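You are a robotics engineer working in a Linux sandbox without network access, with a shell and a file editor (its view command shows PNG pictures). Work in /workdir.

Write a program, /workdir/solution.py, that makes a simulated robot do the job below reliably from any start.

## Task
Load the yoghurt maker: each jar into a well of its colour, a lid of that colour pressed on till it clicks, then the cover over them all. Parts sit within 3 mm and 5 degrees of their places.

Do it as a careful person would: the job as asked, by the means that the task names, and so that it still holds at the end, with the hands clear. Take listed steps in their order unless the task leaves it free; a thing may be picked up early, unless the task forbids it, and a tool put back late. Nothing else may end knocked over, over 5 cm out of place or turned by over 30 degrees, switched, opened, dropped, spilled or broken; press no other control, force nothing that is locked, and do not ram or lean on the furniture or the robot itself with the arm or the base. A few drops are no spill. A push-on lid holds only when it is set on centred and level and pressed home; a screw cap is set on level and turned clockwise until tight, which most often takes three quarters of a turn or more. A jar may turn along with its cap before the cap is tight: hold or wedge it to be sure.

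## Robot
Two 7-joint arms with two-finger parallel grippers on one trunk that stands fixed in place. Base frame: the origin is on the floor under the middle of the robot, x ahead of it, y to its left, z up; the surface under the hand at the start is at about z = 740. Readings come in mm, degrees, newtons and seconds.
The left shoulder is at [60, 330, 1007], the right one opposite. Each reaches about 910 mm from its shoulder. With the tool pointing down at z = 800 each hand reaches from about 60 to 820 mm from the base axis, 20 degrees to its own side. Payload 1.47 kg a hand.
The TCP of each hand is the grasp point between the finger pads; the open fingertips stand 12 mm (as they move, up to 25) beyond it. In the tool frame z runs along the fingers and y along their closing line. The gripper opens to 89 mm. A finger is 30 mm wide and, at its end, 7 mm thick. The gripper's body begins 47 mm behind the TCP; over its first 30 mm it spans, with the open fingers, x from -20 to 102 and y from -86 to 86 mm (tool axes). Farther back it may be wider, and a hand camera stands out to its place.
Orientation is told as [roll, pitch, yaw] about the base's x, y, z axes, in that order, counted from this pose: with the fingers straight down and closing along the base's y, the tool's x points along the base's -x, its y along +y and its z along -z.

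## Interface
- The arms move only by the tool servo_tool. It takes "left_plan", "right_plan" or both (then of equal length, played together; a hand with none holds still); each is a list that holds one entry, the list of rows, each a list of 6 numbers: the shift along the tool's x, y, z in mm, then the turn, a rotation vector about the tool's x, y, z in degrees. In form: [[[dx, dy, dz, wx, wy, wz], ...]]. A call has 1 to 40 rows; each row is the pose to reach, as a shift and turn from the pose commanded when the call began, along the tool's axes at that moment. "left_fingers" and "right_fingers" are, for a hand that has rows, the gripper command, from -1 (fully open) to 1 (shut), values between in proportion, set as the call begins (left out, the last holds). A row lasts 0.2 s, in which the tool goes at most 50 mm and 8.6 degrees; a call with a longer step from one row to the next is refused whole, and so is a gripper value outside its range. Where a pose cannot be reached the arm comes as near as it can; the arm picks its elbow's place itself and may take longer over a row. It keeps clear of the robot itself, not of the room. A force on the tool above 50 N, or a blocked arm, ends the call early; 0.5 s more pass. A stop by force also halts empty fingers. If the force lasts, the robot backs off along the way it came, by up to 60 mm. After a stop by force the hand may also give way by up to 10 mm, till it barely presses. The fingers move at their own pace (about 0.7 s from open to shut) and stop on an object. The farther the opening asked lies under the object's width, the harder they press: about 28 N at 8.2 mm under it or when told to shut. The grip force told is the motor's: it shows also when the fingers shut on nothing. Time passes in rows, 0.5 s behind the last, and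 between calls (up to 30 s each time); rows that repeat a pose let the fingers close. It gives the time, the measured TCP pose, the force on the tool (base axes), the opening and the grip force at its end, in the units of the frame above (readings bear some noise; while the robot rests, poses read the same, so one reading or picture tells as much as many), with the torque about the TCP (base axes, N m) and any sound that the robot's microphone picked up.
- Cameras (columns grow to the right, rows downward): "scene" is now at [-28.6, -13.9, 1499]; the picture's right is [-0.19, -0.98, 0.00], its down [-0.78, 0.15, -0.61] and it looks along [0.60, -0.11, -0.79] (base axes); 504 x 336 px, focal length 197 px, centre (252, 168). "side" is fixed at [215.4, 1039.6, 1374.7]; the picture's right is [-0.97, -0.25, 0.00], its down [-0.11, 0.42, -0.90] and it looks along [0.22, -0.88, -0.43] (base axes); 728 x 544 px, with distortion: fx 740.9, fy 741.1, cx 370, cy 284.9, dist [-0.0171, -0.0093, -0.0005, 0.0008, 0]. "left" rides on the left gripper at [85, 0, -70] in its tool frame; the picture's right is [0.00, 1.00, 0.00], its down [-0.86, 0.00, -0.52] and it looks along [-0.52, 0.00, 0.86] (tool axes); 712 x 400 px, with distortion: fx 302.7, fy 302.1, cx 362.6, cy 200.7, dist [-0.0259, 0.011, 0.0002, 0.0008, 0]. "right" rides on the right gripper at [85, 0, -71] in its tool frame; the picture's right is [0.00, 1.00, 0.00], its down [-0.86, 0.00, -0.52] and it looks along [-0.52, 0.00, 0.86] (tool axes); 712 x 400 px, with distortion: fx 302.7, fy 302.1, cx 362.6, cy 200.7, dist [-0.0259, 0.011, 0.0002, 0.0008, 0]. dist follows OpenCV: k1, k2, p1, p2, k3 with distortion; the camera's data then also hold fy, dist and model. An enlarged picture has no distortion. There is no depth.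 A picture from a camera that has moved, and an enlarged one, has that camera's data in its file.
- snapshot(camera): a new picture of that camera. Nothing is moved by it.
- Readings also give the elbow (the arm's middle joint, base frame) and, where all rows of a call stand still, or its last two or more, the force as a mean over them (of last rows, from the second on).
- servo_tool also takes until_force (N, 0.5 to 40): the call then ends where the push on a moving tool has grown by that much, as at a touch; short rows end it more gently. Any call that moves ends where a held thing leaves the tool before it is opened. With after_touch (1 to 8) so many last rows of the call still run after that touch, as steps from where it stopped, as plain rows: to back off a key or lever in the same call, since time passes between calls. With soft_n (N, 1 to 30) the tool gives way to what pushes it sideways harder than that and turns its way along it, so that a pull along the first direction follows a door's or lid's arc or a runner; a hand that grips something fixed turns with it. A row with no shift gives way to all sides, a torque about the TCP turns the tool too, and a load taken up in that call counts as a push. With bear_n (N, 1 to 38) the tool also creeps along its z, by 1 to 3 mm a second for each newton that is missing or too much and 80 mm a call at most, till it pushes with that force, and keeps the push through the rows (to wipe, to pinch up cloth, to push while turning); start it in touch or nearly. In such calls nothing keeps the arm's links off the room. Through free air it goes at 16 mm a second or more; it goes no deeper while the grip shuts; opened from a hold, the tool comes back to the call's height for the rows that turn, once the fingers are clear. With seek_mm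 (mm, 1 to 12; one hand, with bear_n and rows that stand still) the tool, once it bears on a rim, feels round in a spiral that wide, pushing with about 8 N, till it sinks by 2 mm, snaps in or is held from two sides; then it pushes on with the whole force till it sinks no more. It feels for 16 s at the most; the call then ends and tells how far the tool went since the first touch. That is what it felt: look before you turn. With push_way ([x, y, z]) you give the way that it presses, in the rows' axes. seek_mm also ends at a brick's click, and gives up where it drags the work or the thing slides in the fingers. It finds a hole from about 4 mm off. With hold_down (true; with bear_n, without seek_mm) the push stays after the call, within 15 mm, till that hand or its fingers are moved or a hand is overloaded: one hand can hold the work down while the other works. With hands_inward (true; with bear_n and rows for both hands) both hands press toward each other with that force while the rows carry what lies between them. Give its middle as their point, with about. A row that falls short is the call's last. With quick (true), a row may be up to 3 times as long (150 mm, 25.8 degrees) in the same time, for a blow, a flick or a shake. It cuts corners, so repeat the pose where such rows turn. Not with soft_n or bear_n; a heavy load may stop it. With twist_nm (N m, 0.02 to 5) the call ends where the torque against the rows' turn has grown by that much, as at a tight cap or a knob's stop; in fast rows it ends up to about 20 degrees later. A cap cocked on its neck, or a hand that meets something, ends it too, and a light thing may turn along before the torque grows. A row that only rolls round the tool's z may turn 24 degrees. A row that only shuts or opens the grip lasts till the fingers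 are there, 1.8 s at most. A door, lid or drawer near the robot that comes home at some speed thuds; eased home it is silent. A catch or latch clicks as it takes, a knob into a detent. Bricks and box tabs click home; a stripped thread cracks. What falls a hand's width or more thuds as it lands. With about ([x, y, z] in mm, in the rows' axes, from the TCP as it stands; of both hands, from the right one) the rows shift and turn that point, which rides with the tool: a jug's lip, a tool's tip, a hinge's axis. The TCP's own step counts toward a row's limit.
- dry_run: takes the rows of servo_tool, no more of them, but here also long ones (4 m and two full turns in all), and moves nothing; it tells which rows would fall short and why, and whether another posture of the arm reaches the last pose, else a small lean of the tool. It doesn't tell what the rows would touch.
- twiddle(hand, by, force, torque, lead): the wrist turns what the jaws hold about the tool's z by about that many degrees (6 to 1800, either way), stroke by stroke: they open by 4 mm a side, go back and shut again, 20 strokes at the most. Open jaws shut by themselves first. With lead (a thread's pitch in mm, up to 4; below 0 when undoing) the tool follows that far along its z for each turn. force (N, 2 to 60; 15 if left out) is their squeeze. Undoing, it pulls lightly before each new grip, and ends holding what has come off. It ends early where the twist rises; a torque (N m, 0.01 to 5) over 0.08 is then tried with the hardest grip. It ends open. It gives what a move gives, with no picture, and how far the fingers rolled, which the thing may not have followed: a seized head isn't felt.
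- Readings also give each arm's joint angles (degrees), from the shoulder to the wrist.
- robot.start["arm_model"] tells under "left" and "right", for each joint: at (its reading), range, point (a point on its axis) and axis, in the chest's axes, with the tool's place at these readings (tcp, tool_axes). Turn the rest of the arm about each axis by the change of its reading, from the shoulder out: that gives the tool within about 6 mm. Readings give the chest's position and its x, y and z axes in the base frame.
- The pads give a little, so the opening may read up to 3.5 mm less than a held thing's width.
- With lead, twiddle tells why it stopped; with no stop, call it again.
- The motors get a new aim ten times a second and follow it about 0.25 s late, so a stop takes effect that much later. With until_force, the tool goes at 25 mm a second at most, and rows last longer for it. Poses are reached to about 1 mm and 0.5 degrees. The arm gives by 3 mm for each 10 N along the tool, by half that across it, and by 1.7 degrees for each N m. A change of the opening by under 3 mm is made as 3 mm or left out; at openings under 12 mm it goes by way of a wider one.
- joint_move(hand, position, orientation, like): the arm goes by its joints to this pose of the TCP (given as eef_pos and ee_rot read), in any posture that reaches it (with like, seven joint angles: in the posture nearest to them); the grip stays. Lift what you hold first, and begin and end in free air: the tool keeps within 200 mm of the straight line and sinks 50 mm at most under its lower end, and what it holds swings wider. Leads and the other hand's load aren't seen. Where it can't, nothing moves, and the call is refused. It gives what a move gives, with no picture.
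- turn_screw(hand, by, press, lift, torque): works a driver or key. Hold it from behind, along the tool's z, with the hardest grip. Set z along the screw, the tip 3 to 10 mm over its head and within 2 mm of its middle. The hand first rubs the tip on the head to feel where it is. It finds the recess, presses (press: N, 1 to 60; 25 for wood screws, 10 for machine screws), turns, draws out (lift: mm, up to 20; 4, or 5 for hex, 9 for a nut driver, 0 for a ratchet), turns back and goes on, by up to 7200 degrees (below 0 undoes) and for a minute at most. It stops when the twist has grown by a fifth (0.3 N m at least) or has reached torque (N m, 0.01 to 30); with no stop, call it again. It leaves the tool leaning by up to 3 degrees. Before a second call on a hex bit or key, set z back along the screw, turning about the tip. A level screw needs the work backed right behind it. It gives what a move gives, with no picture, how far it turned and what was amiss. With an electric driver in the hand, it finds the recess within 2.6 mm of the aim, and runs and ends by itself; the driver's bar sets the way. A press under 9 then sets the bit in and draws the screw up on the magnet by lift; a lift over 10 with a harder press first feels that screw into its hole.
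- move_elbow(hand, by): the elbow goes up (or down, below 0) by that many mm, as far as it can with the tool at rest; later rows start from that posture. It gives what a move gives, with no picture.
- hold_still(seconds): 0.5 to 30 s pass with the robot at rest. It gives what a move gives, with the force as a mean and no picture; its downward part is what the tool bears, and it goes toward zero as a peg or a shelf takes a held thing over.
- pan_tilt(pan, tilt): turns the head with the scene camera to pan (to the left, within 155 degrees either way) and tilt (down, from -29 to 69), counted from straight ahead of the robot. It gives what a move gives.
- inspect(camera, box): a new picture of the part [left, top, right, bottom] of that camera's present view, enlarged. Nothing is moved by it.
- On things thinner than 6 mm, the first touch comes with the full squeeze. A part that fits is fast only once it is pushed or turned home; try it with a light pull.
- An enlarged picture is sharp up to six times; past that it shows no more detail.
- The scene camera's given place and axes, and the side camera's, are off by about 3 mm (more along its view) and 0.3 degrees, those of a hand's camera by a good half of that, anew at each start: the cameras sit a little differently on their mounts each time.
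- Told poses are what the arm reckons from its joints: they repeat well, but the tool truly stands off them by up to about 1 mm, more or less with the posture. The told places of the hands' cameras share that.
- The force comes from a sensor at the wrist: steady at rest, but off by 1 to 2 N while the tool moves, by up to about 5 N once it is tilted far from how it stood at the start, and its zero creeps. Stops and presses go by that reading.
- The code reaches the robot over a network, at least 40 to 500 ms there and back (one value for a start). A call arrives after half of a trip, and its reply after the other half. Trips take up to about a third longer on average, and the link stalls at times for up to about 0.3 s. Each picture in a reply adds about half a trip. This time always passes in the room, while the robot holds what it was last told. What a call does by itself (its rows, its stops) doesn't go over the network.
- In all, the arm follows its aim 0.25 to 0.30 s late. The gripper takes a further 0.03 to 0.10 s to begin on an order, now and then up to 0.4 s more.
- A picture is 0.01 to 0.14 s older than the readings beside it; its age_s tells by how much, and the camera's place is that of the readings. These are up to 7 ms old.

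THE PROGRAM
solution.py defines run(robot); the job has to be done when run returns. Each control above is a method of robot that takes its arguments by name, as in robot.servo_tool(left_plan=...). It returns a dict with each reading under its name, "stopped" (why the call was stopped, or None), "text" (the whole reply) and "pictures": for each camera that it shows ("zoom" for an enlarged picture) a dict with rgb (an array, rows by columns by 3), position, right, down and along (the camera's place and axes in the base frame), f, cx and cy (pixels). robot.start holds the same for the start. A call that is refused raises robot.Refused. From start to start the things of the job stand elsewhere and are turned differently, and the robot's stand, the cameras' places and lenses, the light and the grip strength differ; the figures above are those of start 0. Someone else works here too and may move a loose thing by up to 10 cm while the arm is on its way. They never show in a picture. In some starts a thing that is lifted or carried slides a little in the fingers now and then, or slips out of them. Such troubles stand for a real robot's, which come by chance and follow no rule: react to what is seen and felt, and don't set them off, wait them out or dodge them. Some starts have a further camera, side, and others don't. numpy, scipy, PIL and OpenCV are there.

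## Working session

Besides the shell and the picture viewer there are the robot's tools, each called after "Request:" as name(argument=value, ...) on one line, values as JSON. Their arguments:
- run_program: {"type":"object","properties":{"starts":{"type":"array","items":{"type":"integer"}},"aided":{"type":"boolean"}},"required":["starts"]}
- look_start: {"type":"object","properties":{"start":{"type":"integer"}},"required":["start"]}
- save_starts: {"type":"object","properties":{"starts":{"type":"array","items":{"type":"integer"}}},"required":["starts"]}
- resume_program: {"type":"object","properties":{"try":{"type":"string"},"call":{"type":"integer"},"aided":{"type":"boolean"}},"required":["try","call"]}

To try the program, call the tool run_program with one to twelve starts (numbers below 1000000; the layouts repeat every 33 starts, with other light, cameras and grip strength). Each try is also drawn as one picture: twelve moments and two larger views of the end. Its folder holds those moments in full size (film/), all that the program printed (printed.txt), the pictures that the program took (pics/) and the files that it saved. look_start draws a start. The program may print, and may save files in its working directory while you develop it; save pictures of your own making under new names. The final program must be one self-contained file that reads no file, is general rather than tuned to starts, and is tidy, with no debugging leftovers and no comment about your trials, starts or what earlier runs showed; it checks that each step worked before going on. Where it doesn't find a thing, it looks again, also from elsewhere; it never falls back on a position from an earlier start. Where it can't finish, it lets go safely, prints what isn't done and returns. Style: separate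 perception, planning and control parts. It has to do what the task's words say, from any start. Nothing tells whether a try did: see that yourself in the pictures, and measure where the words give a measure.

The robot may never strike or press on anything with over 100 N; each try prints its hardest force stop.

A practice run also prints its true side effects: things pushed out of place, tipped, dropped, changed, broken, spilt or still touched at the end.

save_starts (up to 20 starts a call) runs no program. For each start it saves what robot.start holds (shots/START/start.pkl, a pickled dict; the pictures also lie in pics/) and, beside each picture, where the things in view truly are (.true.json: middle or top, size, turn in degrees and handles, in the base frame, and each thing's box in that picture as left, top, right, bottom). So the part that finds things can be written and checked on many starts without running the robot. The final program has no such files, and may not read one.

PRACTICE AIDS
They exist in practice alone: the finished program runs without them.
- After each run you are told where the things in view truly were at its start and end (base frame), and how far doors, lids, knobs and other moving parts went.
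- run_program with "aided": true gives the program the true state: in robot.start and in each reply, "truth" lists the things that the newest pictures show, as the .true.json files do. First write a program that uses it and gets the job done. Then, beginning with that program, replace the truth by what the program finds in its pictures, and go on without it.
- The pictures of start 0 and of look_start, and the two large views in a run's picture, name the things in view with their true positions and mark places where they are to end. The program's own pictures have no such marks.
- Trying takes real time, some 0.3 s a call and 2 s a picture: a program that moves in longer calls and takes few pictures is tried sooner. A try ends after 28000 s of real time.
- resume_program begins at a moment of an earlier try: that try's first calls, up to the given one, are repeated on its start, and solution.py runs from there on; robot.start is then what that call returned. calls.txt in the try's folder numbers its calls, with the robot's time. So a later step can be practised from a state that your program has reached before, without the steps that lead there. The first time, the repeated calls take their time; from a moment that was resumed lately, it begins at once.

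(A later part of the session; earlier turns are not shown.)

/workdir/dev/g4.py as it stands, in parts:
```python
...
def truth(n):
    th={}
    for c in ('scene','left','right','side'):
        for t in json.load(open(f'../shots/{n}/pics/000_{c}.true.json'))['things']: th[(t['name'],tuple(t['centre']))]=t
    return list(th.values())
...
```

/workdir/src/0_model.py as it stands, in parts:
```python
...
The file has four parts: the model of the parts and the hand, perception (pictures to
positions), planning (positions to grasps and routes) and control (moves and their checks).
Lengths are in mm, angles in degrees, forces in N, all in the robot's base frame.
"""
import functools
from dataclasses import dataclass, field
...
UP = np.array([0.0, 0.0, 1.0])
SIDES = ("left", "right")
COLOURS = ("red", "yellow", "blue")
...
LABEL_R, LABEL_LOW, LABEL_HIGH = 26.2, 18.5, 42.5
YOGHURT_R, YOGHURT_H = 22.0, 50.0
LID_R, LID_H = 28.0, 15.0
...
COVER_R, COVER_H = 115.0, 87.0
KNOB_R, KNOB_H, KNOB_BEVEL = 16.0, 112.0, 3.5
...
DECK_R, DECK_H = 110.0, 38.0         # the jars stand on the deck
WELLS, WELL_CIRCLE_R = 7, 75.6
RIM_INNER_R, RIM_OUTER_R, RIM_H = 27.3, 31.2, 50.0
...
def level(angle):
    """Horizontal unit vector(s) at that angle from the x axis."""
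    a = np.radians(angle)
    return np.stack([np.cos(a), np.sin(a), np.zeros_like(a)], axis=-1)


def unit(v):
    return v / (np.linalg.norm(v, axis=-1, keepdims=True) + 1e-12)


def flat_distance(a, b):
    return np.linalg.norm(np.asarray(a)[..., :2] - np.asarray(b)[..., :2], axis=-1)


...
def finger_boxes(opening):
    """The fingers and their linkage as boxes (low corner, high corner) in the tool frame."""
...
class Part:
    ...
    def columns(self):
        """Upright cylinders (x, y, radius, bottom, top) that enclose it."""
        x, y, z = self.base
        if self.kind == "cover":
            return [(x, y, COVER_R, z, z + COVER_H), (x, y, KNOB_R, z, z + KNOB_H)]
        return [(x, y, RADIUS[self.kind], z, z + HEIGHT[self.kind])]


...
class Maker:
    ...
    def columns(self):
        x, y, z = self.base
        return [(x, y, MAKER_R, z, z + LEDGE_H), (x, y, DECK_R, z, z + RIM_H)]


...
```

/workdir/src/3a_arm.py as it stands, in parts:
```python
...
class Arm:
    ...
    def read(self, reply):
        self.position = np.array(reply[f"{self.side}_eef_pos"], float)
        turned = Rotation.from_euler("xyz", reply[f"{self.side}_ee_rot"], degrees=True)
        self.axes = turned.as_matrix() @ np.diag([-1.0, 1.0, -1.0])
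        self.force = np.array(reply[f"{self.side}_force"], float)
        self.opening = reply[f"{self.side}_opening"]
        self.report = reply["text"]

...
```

Request:
run_program(starts=[99,104,106,111,112,116,119,120,129,131], aided=true)

```text
start 99: the program ran to its end; ended at 43 s after 25 calls; force stops 0; side effects: none; picture: runs/009_start99/film.png
truly, at the start (base frame, mm): yoghurt maker middle [580.0, -152.0, 765.0], turned -92.0 degrees; blueberry yoghurt jar middle [576.0, 103.0, 772.0], turned -176.0 degrees; maple yoghurt jar middle [581.0, 24.0, 772.0], turned -68.0 degrees; strawberry yoghurt jar middle [429.0, 230.0, 772.0], turned 46.0 degrees; maple yoghurt jar middle [486.0, 18.0, 772.0], turned -95.0 degrees; blueberry yoghurt jar middle [682.0, 220.0, 772.0], turned -104.0 degrees; strawberry yoghurt jar middle [683.0, 25.0, 772.0], turned -53.0 degrees; maple yoghurt jar middle [492.0, 103.0, 772.0], turned -107.0 degrees; yoghurt maker cover middle [584.0, -417.0, 796.0], turned -85.0 degrees; blue jar lid middle [591.0, 191.0, 747.0], turned -133.0 degrees; yellow jar lid middle [400.0, -309.0, 747.0], turned 141.0 degrees; red jar lid middle [369.0, -70.0, 747.0], turned -16.0 degrees; yellow jar lid middle [403.0, 147.0, 747.0], turned -177.0 degrees; blue jar lid middle [407.0, -490.0, 747.0], turned 114.0 degrees; red jar lid middle [402.0, 16.0, 747.0], turned 5.0 degrees; yellow jar lid middle [401.0, -221.0, 747.0], turned 171.0 degrees
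truly, at the end (base frame, mm): yoghurt maker middle [580.0, -152.0, 765.0], turned -92.0 degrees; blueberry yoghurt jar middle [576.0, 103.0, 772.0], turned -176.0 degrees; maple yoghurt jar middle [581.0, 24.0, 772.0], turned -68.0 degrees; strawberry yoghurt jar middle [429.0, 230.0, 772.0], turned 46.0 degrees; maple yoghurt jar middle [486.0, 18.0, 772.0], turned -95.0 degrees; blueberry yoghurt jar middle [682.0, 220.0, 772.0], turned -104.0 degrees; strawberry yoghurt jar middle [683.0, 25.0, 772.0], turned -53.0 degrees; maple yoghurt jar middle [492.0, 103.0, 772.0], turned -107.0 degrees; yoghurt maker cover middle [584.0, -417.0, 796.0], turned -85.0 degrees; blue jar lid middle [591.0, 191.0, 747.0], turned -133.0 degrees; yellow jar lid middle [400.0, -309.0, 747.0], turned 141.0 degrees; red jar lid middle [369.0, -70.0, 747.0], turned -16.0 degrees; yellow jar lid middle [403.0, 147.0, 747.0], turned -177.0 degrees; blue jar lid middle [407.0, -490.0, 747.0], turned 114.0 degrees; red jar lid middle [402.0, 16.0, 747.0], turned 5.0 degrees; yellow jar lid middle [401.0, -221.0, 747.0], turned 171.0 degrees

start 104: the program ran to its end; ended at 36 s after 25 calls; force stops 0; side effects: none; picture: runs/009_start104/film.png
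truly, at the start (base frame, mm): yoghurt maker middle [730.0, -190.0, 765.0], turned -90.0 degrees; blueberry yoghurt jar middle [636.0, -19.0, 772.0], turned 15.0 degrees; maple yoghurt jar middle [742.0, -12.0, 772.0], turned 16.0 degrees; strawberry yoghurt jar middle [609.0, 212.0, 772.0], turned -84.0 degrees; maple yoghurt jar middle [684.0, 172.0, 772.0], turned 170.0 degrees; blueberry yoghurt jar middle [789.0, 176.0, 772.0], turned 89.0 degrees; strawberry yoghurt jar middle [827.0, 16.0, 772.0], turned 80.0 degrees; maple yoghurt jar middle [652.0, 79.0, 772.0], turned -111.0 degrees; yoghurt maker cover middle [736.0, -489.0, 796.0], turned -169.0 degrees; blue jar lid middle [549.0, -117.0, 747.0], turned -11.0 degrees; yellow jar lid middle [547.0, -375.0, 747.0], turned 39.0 degrees; red jar lid middle [539.0, -197.0, 747.0], turned -86.0 degrees; yellow jar lid middle [558.0, 109.0, 747.0], turned -127.0 degrees; blue jar lid middle [549.0, -476.0, 747.0], turned 14.0 degrees; red jar lid middle [550.0, -5.0, 747.0], turned 83.0 degrees; yellow jar lid middle [548.0, -276.0, 747.0], turned 5.0 degrees
truly, at the end (base frame, mm): yoghurt maker middle [730.0, -190.0, 765.0], turned -90.0 degrees; blueberry yoghurt jar middle [636.0, -19.0, 772.0], turned 15.0 degrees; maple yoghurt jar middle [742.0, -12.0, 772.0], turned 16.0 degrees; strawberry yoghurt jar middle [609.0, 212.0, 772.0], turned -84.0 degrees; maple yoghurt jar middle [684.0, 172.0, 772.0], turned 170.0 degrees; blueberry yoghurt jar middle [789.0, 176.0, 772.0], turned 89.0 degrees; strawberry yoghurt jar middle [827.0, 16.0, 772.0], turned 80.0 degrees; maple yoghurt jar middle [652.0, 79.0, 772.0], turned -111.0 degrees; yoghurt maker cover middle [736.0, -489.0, 796.0], turned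 -169.0 degrees; blue jar lid middle [549.0, -117.0, 747.0], turned -11.0 degrees; yellow jar lid middle [547.0, -375.0, 747.0], turned 39.0 degrees; red jar lid middle [539.0, -197.0, 747.0], turned -86.0 degrees; yellow jar lid middle [558.0, 109.0, 747.0], turned -127.0 degrees; blue jar lid middle [549.0, -476.0, 747.0], turned 14.0 degrees; red jar lid middle [550.0, -5.0, 747.0], turned 83.0 degrees; yellow jar lid middle [548.0, -276.0, 747.0], turned 5.0 degrees

start 106: the program ran to its end; ended at 46 s after 25 calls; force stops 0; side effects: none; picture: runs/009_start106/film.png
truly, at the start (base frame, mm): yoghurt maker middle [685.0, -208.0, 765.0], turned -89.0 degrees; blueberry yoghurt jar middle [682.0, 124.0, 772.0], turned -178.0 degrees; maple yoghurt jar middle [770.0, -10.0, 772.0], turned -90.0 degrees; strawberry yoghurt jar middle [500.0, 72.0, 772.0], turned 147.0 degrees; maple yoghurt jar middle [614.0, -37.0, 772.0], turned 100.0 degrees; blueberry yoghurt jar middle [769.0, 195.0, 772.0], turned -30.0 degrees; strawberry yoghurt jar middle [758.0, 96.0, 772.0], turned -85.0 degrees; maple yoghurt jar middle [543.0, 192.0, 772.0], turned 144.0 degrees; yoghurt maker cover middle [690.0, -466.0, 796.0], turned -90.0 degrees; blue jar lid middle [507.0, -131.0, 747.0], turned 53.0 degrees; yellow jar lid middle [523.0, -386.0, 747.0], turned -14.0 degrees; red jar lid middle [692.0, -23.0, 747.0], turned 170.0 degrees; yellow jar lid middle [591.0, 74.0, 747.0], turned -36.0 degrees; blue jar lid middle [516.0, -542.0, 747.0], turned 163.0 degrees; red jar lid middle [498.0, -34.0, 747.0], turned 2.0 degrees; yellow jar lid middle [515.0, -234.0, 747.0], turned 8.0 degrees
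truly, at the end (base frame, mm): yoghurt maker middle [685.0, -208.0, 765.0], turned -89.0 degrees; blueberry yoghurt jar middle [682.0, 124.0, 772.0], turned -178.0 degrees; maple yoghurt jar middle [770.0, -10.0, 772.0], turned -90.0 degrees; strawberry yoghurt jar middle [500.0, 72.0, 772.0], turned 147.0 degrees; maple yoghurt jar middle [614.0, -37.0, 772.0], turned 100.0 degrees; blueberry yoghurt jar middle [769.0, 195.0, 772.0], turned -30.0 degrees; strawberry yoghurt jar middle [758.0, 96.0, 772.0], turned -85.0 degrees; maple yoghurt jar middle [543.0, 192.0, 772.0], turned 144.0 degrees; yoghurt maker cover middle [690.0, -466.0, 796.0], turned -90.0 degrees; blue jar lid middle [507.0, -131.0, 747.0], turned 53.0 degrees; yellow jar lid middle [523.0, -386.0, 747.0], turned -14.0 degrees; red jar lid middle [692.0, -23.0, 747.0], turned 170.0 degrees; yellow jar lid middle [591.0, 74.0, 747.0], turned -36.0 degrees; blue jar lid middle [516.0, -542.0, 747.0], turned 163.0 degrees; red jar lid middle [498.0, -34.0, 747.0], turned 2.0 degrees; yellow jar lid middle [515.0, -234.0, 747.0], turned 8.0 degrees

start 111: the program ran to its end; ended at 35 s after 25 calls; force stops 0; side effects: none; picture: runs/009_start111/film.png
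truly, at the start (base frame, mm): yoghurt maker middle [680.0, -140.0, 765.0], turned -90.0 degrees; blueberry yoghurt jar middle [696.0, 254.0, 772.0], turned -95.0 degrees; maple yoghurt jar middle [687.0, 145.0, 772.0], turned 1.0 degrees; strawberry yoghurt jar middle [616.0, 231.0, 772.0], turned -30.0 degrees; maple yoghurt jar middle [614.0, 29.0, 772.0], turned 160.0 degrees; blueberry yoghurt jar middle [773.0, 182.0, 772.0], turned -92.0 degrees; strawberry yoghurt jar middle [806.0, 21.0, 772.0], turned -178.0 degrees; maple yoghurt jar middle [601.0, 120.0, 772.0], turned -110.0 degrees; yoghurt maker cover middle [736.0, -428.0, 796.0], turned 164.0 degrees; blue jar lid middle [499.0, -42.0, 747.0], turned 23.0 degrees; yellow jar lid middle [505.0, -326.0, 747.0], turned -21.0 degrees; red jar lid middle [513.0, -140.0, 747.0], turned 9.0 degrees; yellow jar lid middle [504.0, 170.0, 747.0], turned -137.0 degrees; blue jar lid middle [508.0, -436.0, 747.0], turned 66.0 degrees; red jar lid middle [504.0, 68.0, 747.0], turned -47.0 degrees; yellow jar lid middle [495.0, -241.0, 747.0], turned -11.0 degrees
truly, at the end (base frame, mm): yoghurt maker middle [680.0, -140.0, 765.0], turned -90.0 degrees; blueberry yoghurt jar middle [696.0, 254.0, 772.0], turned -95.0 degrees; maple yoghurt jar middle [687.0, 145.0, 772.0], turned 1.0 degrees; strawberry yoghurt jar middle [616.0, 231.0, 772.0], turned -30.0 degrees; maple yoghurt jar middle [614.0, 29.0, 772.0], turned 160.0 degrees; blueberry yoghurt jar middle [773.0, 182.0, 772.0], turned -92.0 degrees; strawberry yoghurt jar middle [806.0, 21.0, 772.0], turned -178.0 degrees; maple yoghurt jar middle [601.0, 120.0, 772.0], turned -110.0 degrees; yoghurt maker cover middle [736.0, -428.0, 796.0],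 turned 164.0 degrees; blue jar lid middle [499.0, -42.0, 747.0], turned 23.0 degrees; yellow jar lid middle [505.0, -326.0, 747.0], turned -21.0 degrees; red jar lid middle [513.0, -140.0, 747.0], turned 9.0 degrees; yellow jar lid middle [504.0, 170.0, 747.0], turned -137.0 degrees; blue jar lid middle [508.0, -436.0, 747.0], turned 66.0 degrees; red jar lid middle [504.0, 68.0, 747.0], turned -47.0 degrees; yellow jar lid middle [495.0, -241.0, 747.0], turned -11.0 degrees

start 112: the program ran to its end; ended at 36 s after 25 calls; force stops 0; side effects: none; picture: runs/009_start112/film.png
truly, at the start (base frame, mm): yoghurt maker middle [730.0, -90.0, 765.0], turned -90.0 degrees; blueberry yoghurt jar middle [728.0, 89.0, 772.0], turned 99.0 degrees; maple yoghurt jar middle [768.0, 178.0, 772.0], turned -125.0 degrees; strawberry yoghurt jar middle [742.0, 315.0, 772.0], turned -38.0 degrees; maple yoghurt jar middle [613.0, 84.0, 772.0], turned 44.0 degrees; blueberry yoghurt jar middle [820.0, 260.0, 772.0], turned -90.0 degrees; strawberry yoghurt jar middle [661.0, 268.0, 772.0], turned 0.0 degrees; maple yoghurt jar middle [670.0, 172.0, 772.0], turned -115.0 degrees; yoghurt maker cover middle [817.0, -372.0, 796.0], turned -85.0 degrees; blue jar lid middle [565.0, -13.0, 747.0], turned -1.0 degrees; yellow jar lid middle [631.0, -401.0, 747.0], turned 104.0 degrees; red jar lid middle [565.0, -87.0, 747.0], turned -3.0 degrees; yellow jar lid middle [562.0, 165.0, 747.0], turned 0.0 degrees; blue jar lid middle [611.0, -266.0, 747.0], turned 144.0 degrees; red jar lid middle [506.0, 245.0, 747.0], turned -159.0 degrees; yellow jar lid middle [549.0, -177.0, 747.0], turned -12.0 degrees
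truly, at the end (base frame, mm): yoghurt maker middle [730.0, -90.0, 765.0], turned -90.0 degrees; blueberry yoghurt jar middle [728.0, 89.0, 772.0], turned 99.0 degrees; maple yoghurt jar middle [768.0, 178.0, 772.0], turned -125.0 degrees; strawberry yoghurt jar middle [742.0, 315.0, 772.0], turned -38.0 degrees; maple yoghurt jar middle [613.0, 84.0, 772.0], turned 44.0 degrees; blueberry yoghurt jar middle [820.0, 260.0, 772.0], turned -90.0 degrees; strawberry yoghurt jar middle [661.0, 268.0, 772.0], turned 0.0 degrees; maple yoghurt jar middle [670.0, 172.0, 772.0], turned -115.0 degrees; yoghurt maker cover middle [817.0, -372.0, 796.0], turned -85.0 degrees; blue jar lid middle [565.0, -13.0, 747.0], turned -1.0 degrees; yellow jar lid middle [631.0, -401.0, 747.0], turned 104.0 degrees; red jar lid middle [565.0, -87.0, 747.0], turned -3.0 degrees; yellow jar lid middle [562.0, 165.0, 747.0], turned 0.0 degrees; blue jar lid middle [611.0, -266.0, 747.0], turned 144.0 degrees; red jar lid middle [506.0, 245.0, 747.0], turned -159.0 degrees; yellow jar lid middle [549.0, -177.0, 747.0], turned -12.0 degrees

start 116: the program ran to its end; ended at 39 s after 25 calls; force stops 0; side effects: none; picture: runs/009_start116/film.png
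truly, at the start (base frame, mm): yoghurt maker middle [647.0, -256.0, 765.0], turned -89.0 degrees; blueberry yoghurt jar middle [642.0, 125.0, 772.0], turned -50.0 degrees; maple yoghurt jar middle [706.0, -49.0, 772.0], turned -74.0 degrees; strawberry yoghurt jar middle [560.0, 116.0, 772.0], turned -91.0 degrees; maple yoghurt jar middle [464.0, -64.0, 772.0], turned -129.0 degrees; blueberry yoghurt jar middle [730.0, 123.0, 772.0], turned -95.0 degrees; strawberry yoghurt jar middle [702.0, 37.0, 772.0], turned -16.0 degrees; maple yoghurt jar middle [616.0, 24.0, 772.0], turned -112.0 degrees; yoghurt maker cover middle [708.0, -525.0, 796.0], turned -86.0 degrees; blue jar lid middle [449.0, -170.0, 747.0], turned -3.0 degrees; yellow jar lid middle [482.0, -478.0, 747.0], turned 24.0 degrees; red jar lid middle [430.0, -244.0, 747.0], turned -4.0 degrees; yellow jar lid middle [435.0, 48.0, 747.0], turned -14.0 degrees; blue jar lid middle [463.0, -597.0, 747.0], turned 150.0 degrees; red jar lid middle [590.0, -61.0, 747.0], turned -1.0 degrees; yellow jar lid middle [458.0, -359.0, 747.0], turned 178.0 degrees
truly, at the end (base frame, mm): yoghurt maker middle [647.0, -256.0, 765.0], turned -89.0 degrees; blueberry yoghurt jar middle [642.0, 125.0, 772.0], turned -50.0 degrees; maple yoghurt jar middle [706.0, -49.0, 772.0], turned -74.0 degrees; strawberry yoghurt jar middle [560.0, 116.0, 772.0], turned -91.0 degrees; maple yoghurt jar middle [464.0, -64.0, 772.0], turned -129.0 degrees; blueberry yoghurt jar middle [730.0, 123.0, 772.0], turned -95.0 degrees; strawberry yoghurt jar middle [702.0, 37.0, 772.0], turned -16.0 degrees; maple yoghurt jar middle [616.0, 24.0, 772.0], turned -112.0 degrees; yoghurt maker cover middle [708.0, -525.0, 796.0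], turned -86.0 degrees; blue jar lid middle [449.0, -170.0, 747.0], turned -3.0 degrees; yellow jar lid middle [482.0, -478.0, 747.0], turned 24.0 degrees; red jar lid middle [430.0, -244.0, 747.0], turned -4.0 degrees; yellow jar lid middle [435.0, 48.0, 747.0], turned -14.0 degrees; blue jar lid middle [463.0, -597.0, 747.0], turned 150.0 degrees; red jar lid middle [590.0, -61.0, 747.0], turned -1.0 degrees; yellow jar lid middle [458.0, -359.0, 747.0], turned 178.0 degrees

start 119: the program ran to its end; ended at 45 s after 25 calls; force stops 0; side effects: none; picture: runs/009_start119/film.png
truly, at the start (base frame, mm): yoghurt maker middle [737.0, -139.0, 765.0], turned -88.0 degrees; blueberry yoghurt jar middle [553.0, 205.0, 772.0], turned -101.0 degrees; maple yoghurt jar middle [751.0, 217.0, 772.0], turned 179.0 degrees; strawberry yoghurt jar middle [677.0, 217.0, 772.0], turned 175.0 degrees; maple yoghurt jar middle [843.0, 39.0, 772.0], turned 85.0 degrees; blueberry yoghurt jar middle [830.0, 234.0, 772.0], turned -66.0 degrees; strawberry yoghurt jar middle [734.0, 122.0, 772.0], turned 105.0 degrees; maple yoghurt jar middle [653.0, 109.0, 772.0], turned -87.0 degrees; yoghurt maker cover middle [803.0, -420.0, 796.0], turned -11.0 degrees; blue jar lid middle [558.0, -17.0, 747.0], turned -9.0 degrees; yellow jar lid middle [607.0, -360.0, 747.0], turned 26.0 degrees; red jar lid middle [556.0, -131.0, 747.0], turned -9.0 degrees; yellow jar lid middle [580.0, 109.0, 747.0], turned 88.0 degrees; blue jar lid middle [556.0, -503.0, 747.0], turned -86.0 degrees; red jar lid middle [707.0, 32.0, 747.0], turned 97.0 degrees; yellow jar lid middle [554.0, -245.0, 747.0], turned 9.0 degrees
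truly, at the end (base frame, mm): yoghurt maker middle [737.0, -139.0, 765.0], turned -88.0 degrees; blueberry yoghurt jar middle [553.0, 205.0, 772.0], turned -101.0 degrees; maple yoghurt jar middle [751.0, 217.0, 772.0], turned 179.0 degrees; strawberry yoghurt jar middle [677.0, 217.0, 772.0], turned 175.0 degrees; maple yoghurt jar middle [843.0, 39.0, 772.0], turned 85.0 degrees; blueberry yoghurt jar middle [830.0, 234.0, 772.0], turned -66.0 degrees; strawberry yoghurt jar middle [734.0, 122.0, 772.0], turned 105.0 degrees; maple yoghurt jar middle [653.0, 109.0, 772.0], turned -87.0 degrees; yoghurt maker cover middle [803.0, -420.0, 796.0], turned -11.0 degrees; blue jar lid middle [558.0, -17.0, 747.0], turned -9.0 degrees; yellow jar lid middle [607.0, -360.0, 747.0], turned 26.0 degrees; red jar lid middle [556.0, -131.0, 747.0], turned -9.0 degrees; yellow jar lid middle [580.0, 109.0, 747.0], turned 88.0 degrees; blue jar lid middle [556.0, -503.0, 747.0], turned -86.0 degrees; red jar lid middle [707.0, 32.0, 747.0], turned 97.0 degrees; yellow jar lid middle [554.0, -245.0, 747.0], turned 9.0 degrees

start 120: the program ran to its end; ended at 34 s after 25 calls; force stops 0; side effects: none; picture: runs/009_start120/film.png
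truly, at the start (base frame, mm): yoghurt maker middle [730.0, -140.0, 765.0], turned -90.0 degrees; blueberry yoghurt jar middle [743.0, 118.0, 772.0], turned -104.0 degrees; maple yoghurt jar middle [829.0, 42.0, 772.0], turned -94.0 degrees; strawberry yoghurt jar middle [698.0, 256.0, 772.0], turned 62.0 degrees; maple yoghurt jar middle [706.0, 31.0, 772.0], turned -69.0 degrees; blueberry yoghurt jar middle [568.0, 106.0, 772.0], turned 153.0 degrees; strawberry yoghurt jar middle [795.0, 232.0, 772.0], turned 95.0 degrees; maple yoghurt jar middle [650.0, 176.0, 772.0], turned -165.0 degrees; yoghurt maker cover middle [790.0, -412.0, 796.0], turned -81.0 degrees; blue jar lid middle [563.0, -61.0, 747.0], turned -5.0 degrees; yellow jar lid middle [565.0, -324.0, 747.0], turned -37.0 degrees; red jar lid middle [559.0, -137.0, 747.0], turned -6.0 degrees; yellow jar lid middle [554.0, 206.0, 747.0], turned 127.0 degrees; blue jar lid middle [592.0, -419.0, 747.0], turned -149.0 degrees; red jar lid middle [552.0, 28.0, 747.0], turned -5.0 degrees; yellow jar lid middle [538.0, -228.0, 747.0], turned -132.0 degrees
truly, at the end (base frame, mm): yoghurt maker middle [730.0, -140.0, 765.0], turned -90.0 degrees; blueberry yoghurt jar middle [743.0, 118.0, 772.0], turned -104.0 degrees; maple yoghurt jar middle [829.0, 42.0, 772.0], turned -94.0 degrees; strawberry yoghurt jar middle [698.0, 256.0, 772.0], turned 62.0 degrees; maple yoghurt jar middle [706.0, 31.0, 772.0], turned -69.0 degrees; blueberry yoghurt jar middle [568.0, 106.0, 772.0], turned 153.0 degrees; strawberry yoghurt jar middle [795.0, 232.0, 772.0], turned 95.0 degrees; maple yoghurt jar middle [650.0, 176.0, 772.0], turned -165.0 degrees; yoghurt maker cover middle [790.0, -412.0, 796.0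], turned -81.0 degrees; blue jar lid middle [563.0, -61.0, 747.0], turned -5.0 degrees; yellow jar lid middle [565.0, -324.0, 747.0], turned -37.0 degrees; red jar lid middle [559.0, -137.0, 747.0], turned -6.0 degrees; yellow jar lid middle [554.0, 206.0, 747.0], turned 127.0 degrees; blue jar lid middle [592.0, -419.0, 747.0], turned -149.0 degrees; red jar lid middle [552.0, 28.0, 747.0], turned -5.0 degrees; yellow jar lid middle [538.0, -228.0, 747.0], turned -132.0 degrees

start 129: the program ran to its end; ended at 43 s after 25 calls; force stops 0; side effects: none; picture: runs/009_start129/film.png
truly, at the start (base frame, mm): yoghurt maker middle [730.0, -90.0, 765.0], turned -90.0 degrees; blueberry yoghurt jar middle [708.0, 267.0, 772.0], turned -93.0 degrees; maple yoghurt jar middle [819.0, 258.0, 772.0], turned -71.0 degrees; strawberry yoghurt jar middle [623.0, 262.0, 772.0], turned 65.0 degrees; maple yoghurt jar middle [653.0, 89.0, 772.0], turned -109.0 degrees; blueberry yoghurt jar middle [717.0, 178.0, 772.0], turned 153.0 degrees; strawberry yoghurt jar middle [814.0, 142.0, 772.0], turned 16.0 degrees; maple yoghurt jar middle [541.0, 228.0, 772.0], turned 87.0 degrees; yoghurt maker cover middle [881.0, -384.0, 796.0], turned 2.0 degrees; blue jar lid middle [545.0, -2.0, 747.0], turned -98.0 degrees; yellow jar lid middle [692.0, -453.0, 747.0], turned -132.0 degrees; red jar lid middle [557.0, -128.0, 747.0], turned 11.0 degrees; yellow jar lid middle [632.0, 174.0, 747.0], turned -88.0 degrees; blue jar lid middle [532.0, -312.0, 747.0], turned -58.0 degrees; red jar lid middle [560.0, 85.0, 747.0], turned 24.0 degrees; yellow jar lid middle [706.0, -292.0, 747.0], turned 174.0 degrees
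truly, at the end (base frame, mm): yoghurt maker middle [730.0, -90.0, 765.0], turned -90.0 degrees; blueberry yoghurt jar middle [708.0, 267.0, 772.0], turned -93.0 degrees; maple yoghurt jar middle [819.0, 258.0, 772.0], turned -71.0 degrees; strawberry yoghurt jar middle [623.0, 262.0, 772.0], turned 65.0 degrees; maple yoghurt jar middle [653.0, 89.0, 772.0], turned -109.0 degrees; blueberry yoghurt jar middle [717.0, 178.0, 772.0], turned 153.0 degrees; strawberry yoghurt jar middle [814.0, 142.0, 772.0], turned 16.0 degrees; maple yoghurt jar middle [541.0, 228.0, 772.0], turned 87.0 degrees; yoghurt maker cover middle [881.0, -384.0, 796.0], turned 2.0 degrees; blue jar lid middle [545.0, -2.0, 747.0], turned -98.0 degrees; yellow jar lid middle [692.0, -453.0, 747.0], turned -132.0 degrees; red jar lid middle [557.0, -128.0, 747.0], turned 11.0 degrees; yellow jar lid middle [632.0, 174.0, 747.0], turned -88.0 degrees; blue jar lid middle [532.0, -312.0, 747.0], turned -58.0 degrees; red jar lid middle [560.0, 85.0, 747.0], turned 24.0 degrees; yellow jar lid middle [706.0, -292.0, 747.0], turned 174.0 degrees

start 131: the program ran to its end; ended at 36 s after 25 calls; force stops 0; side effects: none; picture: runs/009_start131/film.png
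truly, at the start (base frame, mm): yoghurt maker middle [680.0, -190.0, 765.0], turned -90.0 degrees; blueberry yoghurt jar middle [696.0, 80.0, 772.0], turned 134.0 degrees; maple yoghurt jar middle [788.0, -1.0, 772.0], turned 134.0 degrees; strawberry yoghurt jar middle [525.0, 174.0, 772.0], turned 68.0 degrees; maple yoghurt jar middle [595.0, -6.0, 772.0], turned -106.0 degrees; blueberry yoghurt jar middle [772.0, 207.0, 772.0], turned 167.0 degrees; strawberry yoghurt jar middle [785.0, 102.0, 772.0], turned -112.0 degrees; maple yoghurt jar middle [588.0, 78.0, 772.0], turned -108.0 degrees; yoghurt maker cover middle [744.0, -489.0, 796.0], turned 150.0 degrees; blue jar lid middle [493.0, -94.0, 747.0], turned -8.0 degrees; yellow jar lid middle [506.0, -411.0, 747.0], turned 91.0 degrees; red jar lid middle [498.0, -198.0, 747.0], turned 8.0 degrees; yellow jar lid middle [493.0, 77.0, 747.0], turned -2.0 degrees; blue jar lid middle [538.0, -521.0, 747.0], turned -99.0 degrees; red jar lid middle [492.0, -2.0, 747.0], turned -87.0 degrees; yellow jar lid middle [501.0, -296.0, 747.0], turned 13.0 degrees
truly, at the end (base frame, mm): yoghurt maker middle [680.0, -190.0, 765.0], turned -90.0 degrees; blueberry yoghurt jar middle [696.0, 80.0, 772.0], turned 134.0 degrees; maple yoghurt jar middle [788.0, -1.0, 772.0], turned 134.0 degrees; strawberry yoghurt jar middle [525.0, 174.0, 772.0], turned 68.0 degrees; maple yoghurt jar middle [595.0, -6.0, 772.0], turned -106.0 degrees; blueberry yoghurt jar middle [772.0, 207.0, 772.0], turned 167.0 degrees; strawberry yoghurt jar middle [785.0, 102.0, 772.0], turned -112.0 degrees; maple yoghurt jar middle [588.0, 78.0, 772.0], turned -108.0 degrees; yoghurt maker cover middle [744.0, -489.0, 796.0], turned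 150.0 degrees; blue jar lid middle [493.0, -94.0, 747.0], turned -8.0 degrees; yellow jar lid middle [506.0, -411.0, 747.0], turned 91.0 degrees; red jar lid middle [498.0, -198.0, 747.0], turned 8.0 degrees; yellow jar lid middle [493.0, 77.0, 747.0], turned -2.0 degrees; blue jar lid middle [538.0, -521.0, 747.0], turned -99.0 degrees; red jar lid middle [492.0, -2.0, 747.0], turned -87.0 degrees; yellow jar lid middle [501.0, -296.0, 747.0], turned 13.0 degrees
```

```bash
cd /workdir; cat > src/1a_view.py <<'E'


# ======================================================================================
# Perception: from pictures to the places of the parts and the heights of the room
# ======================================================================================

# Weights of R, G and B that make a surface stand out from what lies round it.
SIGNAL = {"red": (1, -1, 0), "yellow": (0.5, 0.5, -1), "blue": (-1, 0, 1),
          "pale": (0.6, 0.4, 0), "dark": (-0.4, -0.4, -0.2)}
PALE = len(COLOURS)                  # the channel of View.tints that follows the colours
EDGE_STEP, EDGE_BLUR, LEAST_EDGE = 0.5, 0.9, 2.0       # pixels, pixels, grey levels a pixel


def ramp(value, low, high):
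    return np.clip((value - low) / (high - low), 0, 1)


def remap(image, pixels, outside=0):
    """The image at these (column, row) places, of any array shape."""
    flat = pixels.reshape(-1, 2).astype(np.float32)
    padded = np.resize(flat, (len(flat) // 512 + 1, 512, 2))
    values = cv2.remap(image, padded, None, cv2.INTER_LINEAR, borderValue=(outside,) * 4)
    return values.reshape(-1, *image.shape[2:])[:len(flat)].reshape(pixels.shape[:-1] + image.shape[2:])


class View:
    """A picture from a hand's camera. `shift` corrects the camera's place, in the tool frame."""

    def __init__(self, picture, tool_position, tool_axes, opening, shift):
        self.rgb = np.asarray(picture["rgb"], np.float32)
        self.tool_position, self.tool_axes, self.opening = tool_position, tool_axes, opening
        self.eye = np.array(picture["position"]) + tool_axes @ shift
        self.axes = Rotation.from_matrix([picture["right"], picture["down"], picture["along"]]).as_matrix()
        self.focal = np.array([picture["f"], picture.get("fy", picture["f"])])
        self.centre = np.array([picture["cx"], picture["cy"]]) - 0.5
        self.distortion = np.array(picture.get("dist", np.zeros(5)), float)

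    def project(self, points):
        local = (points - self.eye) @ self.axes.T
        x, y = np.moveaxis(np.clip(local[..., :2] / np.maximum(local[..., 2:], 1), -2.5, 2.5), -1, 0)
        k1, k2, p1, p2, k3 = self.distortion
        square = np.minimum(x * x + y * y, 2.5)
        radial = 1 + square * (k1 + square * (k2 + square * k3))
        bent = np.stack([x * radial + 2 * p1 * x * y + p2 * (square + 2 * x * x),
                         y * radial + 2 * p2 * x * y + p1 * (square + 2 * y * y)], axis=-1)
        return bent * self.focal + self.centre

    def from_tool(self, points):
        return self.tool_position + points @ self.tool_axes.T

    @functools.cached_property
    def clear(self):
        """1 where the picture shows the room, 0 on the fingers and along the border."""
        mask = np.zeros(self.rgb.shape[:2], np.uint8)
        mask[4:-4, 4:-4] = 1
        for box in finger_boxes(self.opening):
            corners = self.project(self.from_tool(np.array(list(itertools.product(*box.T)))))
            cv2.fillConvexPoly(mask, cv2.convexHull(np.round(corners).astype(np.int32)), 0)
        return cv2.erode(mask, np.ones((5, 5))).astype(np.float32)

    @functools.cached_property
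    def tints(self):
        """How red, yellow, blue and pale each pixel is against its wider surroundings, 0 to 1."""
        smooth = cv2.GaussianBlur(self.rgb, (0, 0), 1.0)
        r, g, b = np.moveaxis(np.log(smooth + 8), -1, 0)
        layers = np.dstack([r - g, b - g, (r - 5) / 4])
        usual = cv2.medianBlur(np.clip(layers * 400 + 128, 0, 255).astype(np.uint8), 101)
        warm, cool, bright = np.moveaxis(layers - (usual.astype(np.float32) - 128) / 400, -1, 0)
        colours = np.dstack([ramp(warm - 0.4 * abs(cool), 0.14, 0.28),
                             ramp(-cool - 0.5 * abs(warm) - 0.3 * np.maximum(warm + cool, 0), 0.03, 0.1),
                             ramp(np.minimum(cool - warm, 3 * cool), 0.07, 0.16)])
        return np.dstack([colours, ramp(4 * bright, 0.04, 0.16)]).astype(np.float32)

    def sees(self, points, columns=()):
        """Which points lie in the clear part of the picture and behind none of the columns."""
        seen = remap(self.clear, self.project(points)) > 0.99
        rays = self.eye - points
        for x, y, radius, bottom, top in columns:
            start, end = (np.clip((z - points[:, 2]) / rays[:, 2], 0, 1) for z in (bottom, top))
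            to_axis = (x, y) - points[:, :2]
            nearest = (to_axis * rays[:, :2]).sum(axis=1) / ((rays[:, :2] ** 2).sum(axis=1) + 1e-9)
            miss = to_axis - np.clip(nearest, start, end)[:, None] * rays[:, :2]
            seen &= (end <= start) | (np.linalg.norm(miss, axis=1) > radius + 1)
        return seen

    def edge_slopes(self, edges, reach):
        """For each edge point its pixel, its inward normal and the signal's slope along that."""
        pixels = self.project(edges.points)
        normals = unit(self.project(edges.points + 0.1 * edges.tangents) - pixels)[:, ::-1] * (1, -1)
        inward = self.project(edges.points + 0.1 * edges.inward) - pixels
        normals *= np.sign((inward * normals).sum(axis=1))[:, None]
        count = int(np.ceil(reach / EDGE_STEP)) + 4
        steps = np.arange(-count, count + 1) * EDGE_STEP
        lines = pixels[:, None] + steps[:, None] * normals[:, None]
        sideways = normals[:, None, ::-1] * (1, -1)
        colour = sum(remap(self.rgb, lines + k * sideways) for k in (-1, 0, 1)) / 3
        signal = (colour * edges.signals[:, None]).sum(axis=-1)
        slopes = ndimage.gaussian_filter1d(signal, EDGE_BLUR / EDGE_STEP, order=1, mode="nearest")
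        return pixels, normals, steps, slopes / EDGE_STEP


# ---- Outlines: the edges that a thing shows to an eye, in the thing's own frame ----

@dataclass
class Edges:
    """Points on edges. The signal rises from a point toward its `inward` side."""
    points: np.ndarray
    tangents: np.ndarray
    inward: np.ndarray
    signals: np.ndarray

    @staticmethod
    def of(points, tangents, inward, surface):
        return Edges(*np.broadcast_arrays(points, tangents, inward, np.array(SIGNAL[surface], float)))

    @staticmethod
    def joined(several):
        return Edges(*(np.vstack(arrays) for arrays in zip(*(vars(e).values() for e in several))))

    def __getitem__(self, keep):
        return Edges(*(array[keep] for array in vars(self).values()))

    def placed(self, origin, axes):
        return Edges(origin + self.points @ axes.T, self.tangents @ axes.T, self.inward @ axes.T, self.signals)


def circle(eye, radius, height, facing, inward, surface, middle=0.0, count=60):
    """The stretch of a level circle whose outside faces the eye by a cosine within `facing`.

    `inward` is (outward, upward): the way into the surface from that circle.
    """
    out = level(np.arange(count) * 360 / count)
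    points = middle + radius * out + height * UP
    cosine = (unit(eye - points) * out).sum(axis=1)
    edges = Edges.of(points, np.cross(UP, out), inward[0] * out + inward[1] * UP, surface)
    return edges[(cosine > facing[0]) & (cosine < facing[1])]


def flanks(eye, radius, low, high, surface):
    """The two sides of an upright cylinder, if the eye sees it obliquely."""
    across = np.hypot(*eye[:2])
    heights = np.linspace(low, high, 6 if across > 0.3 * eye[2] + radius else 0)
    spread = np.degrees(np.arccos(min(radius / across, 1)))
    out = level(np.degrees(np.arctan2(eye[1], eye[0])) + np.repeat([-spread, spread], len(heights)))
    return Edges.of(radius * out + np.tile(heights, 2)[:, None] * UP, UP, -out, surface)


NEAR, FAR, ALL_ROUND = (0.1, 1), (-1, -0.02), (-1, 1)


def outline(kind, colour, eye, in_well=False):
    if kind == "lid":
        return Edges.joined([circle(eye, LID_R - 0.25, LID_H - 0.5, FAR, (-1, 0), colour),
                             circle(eye, LID_R, 0, NEAR, (0, 1), colour)])
    if kind == "jar":
        return Edges.joined([circle(eye, LABEL_R, LABEL_HIGH, NEAR, (0, -1), colour),
                             circle(eye, LABEL_R, LABEL_LOW, (1, 1) if in_well else NEAR, (0, 1), colour),
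                             circle(eye, YOGHURT_R, YOGHURT_H, FAR, (-1, 0), "pale"),
                             flanks(eye, LABEL_R, LABEL_LOW + 3, LABEL_HIGH - 3, colour)])
    return Edges.joined([circle(eye, COVER_R, 0, ALL_ROUND, (-1, 0), "dark", count=120),
                         circle(eye, KNOB_R - 1, KNOB_H - 2, FAR, (-1, 0), "pale", count=40),
                         flanks(eye, KNOB_R, COVER_H + 4, KNOB_H - 5, "pale")])


def rim_outline(maker, eye):
    """The coloured rims of the wells, in the maker's frame."""
    several = []
    middles = WELL_CIRCLE_R * level(np.arange(WELLS) * 360 / WELLS)
    for middle, seat in zip(middles, maker.seats["jar"]):
        arcs = [(RIM_OUTER_R, RIM_H, FAR, (-1, 0)), (RIM_OUTER_R, DECK_H, NEAR, (0, 1))]
        if not seat.filled:
            arcs += [(RIM_INNER_R, RIM_H, NEAR, (1, 0)), (RIM_INNER_R, DECK_H, (-1, -0.1), (0, 1))]
        edges = Edges.joined([circle(eye, *arc, seat.colour, middle, 40) for arc in arcs])
        nearest = np.sort(flat_distance(edges.points[:, None], middles), axis=1)
        several.append(edges[nearest[:, 1] > RIM_OUTER_R + 6])
    return Edges.joined(several)


# ---- Fitting outlines to pictures ----

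@dataclass
class Fit:
    origin: np.ndarray
    axes: np.ndarray
    support: float                   # the share of the visible outline that the pictures bear out
    count: int                       # the number of outline points that they bear out

    def holds(self, support=0.5, count=16):
        return self.support >= support and self.count >= count


def fit_outline(views, shape, origin, axes, shifts, turns=(), search=6.0, columns=()):
    """Move a thing till its outline, shape(eye), lies on the edges in the views.

    `shifts` and `turns` are its freedoms: vectors as long as it may be expected to be off, in
    mm and degrees. Along the first two shifts it is first searched for within `search` mm.
    """
    shifts, turns = np.array(shifts, float), np.radians(np.reshape(turns, (-1, 3)))
    state, result = np.zeros(len(shifts) + len(turns)), Fit(origin, axes, 0.0, 0)

    def measure(reach_mm, reach_pixels):
        """For each view: how its edge points move with each freedom, and the slopes across them."""
        for view in views:
            edges = shape((view.eye - result.origin) @ result.axes).placed(result.origin, result.axes)
            edges = edges[view.sees(edges.points, columns)]
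            if len(edges.points) < 5:
                continue
            scale = view.focal[0] / np.median((edges.points - view.eye) @ view.axes[2])
            pixels, normals, steps, slopes = view.edge_slopes(edges, reach_pixels + reach_mm * scale)
            moves = [*shifts, *(np.cross(turn, edges.points - result.origin) for turn in turns)]
            rates = [((view.project(edges.points + 0.01 * m) - pixels) * normals).sum(axis=1) for m in moves]
            yield 100 * np.array(rates).T, steps, slopes, scale

    def apply(change):
        state[:] += change
        result.origin = origin + state[:len(shifts)] @ shifts
        result.axes = Rotation.from_rotvec(state[len(shifts):] @ turns).as_matrix() @ axes

    span = np.arange(-search, search + 0.1, 0.75)
    grid = np.array(list(itertools.product(span, span))) / np.linalg.norm(shifts[:2], axis=1)
    merit = -1e-3 * (grid ** 2).sum(axis=1)
    for rates, steps, slopes, scale in measure(1.5 * search, 1):
        strength = ndimage.maximum_filter1d(np.sqrt(np.clip(slopes - 1, 0, 16)), 1 + 2 * int(1 + 0.5 * scale))
        index = np.clip(np.round((rates[:, :2] @ grid.T - steps[0]) / EDGE_STEP), 0, len(steps) - 1)
        merit += np.take_along_axis(strength, index.astype(int), axis=1).sum(axis=0)
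    apply(np.pad(grid[merit.argmax()], (0, len(state) - 2)))

    for reach in (1.5, 0.8, 0.5):
        found = [(rates, *strongest(steps, slopes), np.full(len(rates), 0.4 + 0.15 * scale))
                 for rates, steps, slopes, scale in measure(reach, 1)]
        if not found:
            break
        rates, offsets, strengths, scatter = (np.concatenate(column) for column in zip(*found))
        trust = ramp(strengths, LEAST_EDGE, 3 * LEAST_EDGE) / scatter ** 2
        change = np.zeros_like(state)
        for softness in (4, 2, 1, 1, 1):
            weights = trust / (1 + ((offsets - rates @ change) / (softness * scatter)) ** 2) ** 2
            change = np.linalg.solve(rates.T * weights @ rates + PRIOR_WEIGHT * np.eye(len(state)),
                                     rates.T * weights @ offsets - PRIOR_WEIGHT * state)
        apply(change)
        borne_out = (strengths > LEAST_EDGE) & (abs(offsets - rates @ change) < 2 * scatter)
        result.support, result.count = borne_out.mean(), borne_out.sum()
    return result


PRIOR_WEIGHT = 4.0                   # neighbouring edge points err alike, so they count for less


def strongest(steps, slopes):
    """Where each row of slopes has its highest peak, to a fraction of a step, and how high."""
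    before, at, after = slopes[:, 2:-4], slopes[:, 3:-3], slopes[:, 4:-2]
    peaks = np.where((at >= before) & (at > after), at, 0)
    best = np.arange(len(slopes)), peaks.argmax(axis=1)
    fraction = (before - after)[best] / (2 * (before - 2 * at + after)[best] - 1e-9)
    return steps[best[1] + 3] + EDGE_STEP * np.clip(fraction, -0.5, 0.5), peaks[best]
E
sed -i 's/^import functools$/import functools\nimport itertools/' src/0_model.py
cat > dev/ds.py <<'E'
"""dataset loading for development"""
import glob,pickle,os,sys,time,json
os.chdir('/workdir')
for f in sorted(glob.glob('src/[012]*.py')): exec(compile(open(f).read(),f,'exec'))
np.set_printoptions(precision=2,suppress=True,linewidth=190)
COL={'blueberry':'blue','maple':'yellow','strawberry':'red'}
def rot(rpy): return Rotation.from_euler('xyz',rpy,degrees=True).as_matrix()@np.diag([-1.,1,-1])
def kind_of(t):
    k=t['name'].split(); return k[-1],('' if k[-1] in('cover','maker') else COL.get(k[0],k[0]))
def load(run,shift=None):
    """list of hand views (with .truth,.side,.notes,.file) in order, start pictures first"""
    L=pickle.load(open(run+'/log.pkl','rb')); files=sorted(f for f in glob.glob(run+'/pics/*.png') if '/000_' not in f)
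    out=[]; last=L[0][2]; notes=[]
    def mk(side,pic,f,r):
        pic=dict(pic,rgb=cv2.imread(f)[:,:,::-1])
        v=View(pic,np.array(last[side+'_eef_pos']),rot(last[side+'_ee_rot']),last[side+'_opening'],np.zeros(3) if shift is None else shift[side])
        v.side,v.file,v.truth,v.notes,v.pic=side,f,r.get('truth'),list(notes),pic; notes.clear(); out.append(v)
    for s in SIDES: mk(s,last['pictures'][s],f'{run}/pics/000_{s}.png',last)
    i=0
    for n,k,r in L[1:]:
        if n=='note': notes.append(r); continue
        if 'left_eef_pos' in r: last=r
        if n in('snapshot','inspect'):
            if k['camera'] in SIDES and n=='snapshot': mk(k['camera'],r['pictures'][k['camera']],files[i],r)
            i+=1
    return out
def truth0(run):
    from g4 import truth
    n=int(run.split('start')[1])%33; os.chdir('dev'); T=truth(n); os.chdir('..'); return T
def draw(v,E,box=None,sc=2,ok=None,im=None):
    l,t,r,b=box or (0,0,712,400)
    if im is None: im=cv2.resize(v.rgb[t:b,l:r,::-1].astype(np.uint8),None,fx=sc,fy=sc,interpolation=cv2.INTER_CUBIC)
    for e in E:
        P=e.points if hasattr(e,'points') else e
        for u in (v.project(P)+.5-[l,t])*sc-.5: cv2.circle(im,(int(round(u[0])),int(round(u[1]))),1,(0,255,0),-1)
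    return im
sys.path.insert(0,'/workdir/dev')
E
cat > dev/t1.py <<'E'
exec(open('/workdir/dev/ds.py').read())
ims=[]
for run,i in (('runs/009_start99',3),('runs/009_start112',4),('runs/009_start120',8),('runs/009_start131',7)):
    v=load(run)[i]; t=v.tints
    a=v.rgb[:,:,::-1]*(0.6+0.4*v.clear[...,None])
    b=t[...,0,None]*[0,0,255]+t[...,1,None]*[0,200,200]+t[...,2,None]*[255,60,0]; b=b+(1-t[...,:3].max(-1,keepdims=True))*t[...,3:]*150
    ims.append(np.hstack([a,b]))
cv2.imwrite('dev/t.jpg',np.vstack(ims).clip(0,255).astype(np.uint8))
E
python3 dev/t1.py
```

```text
(no output)
```

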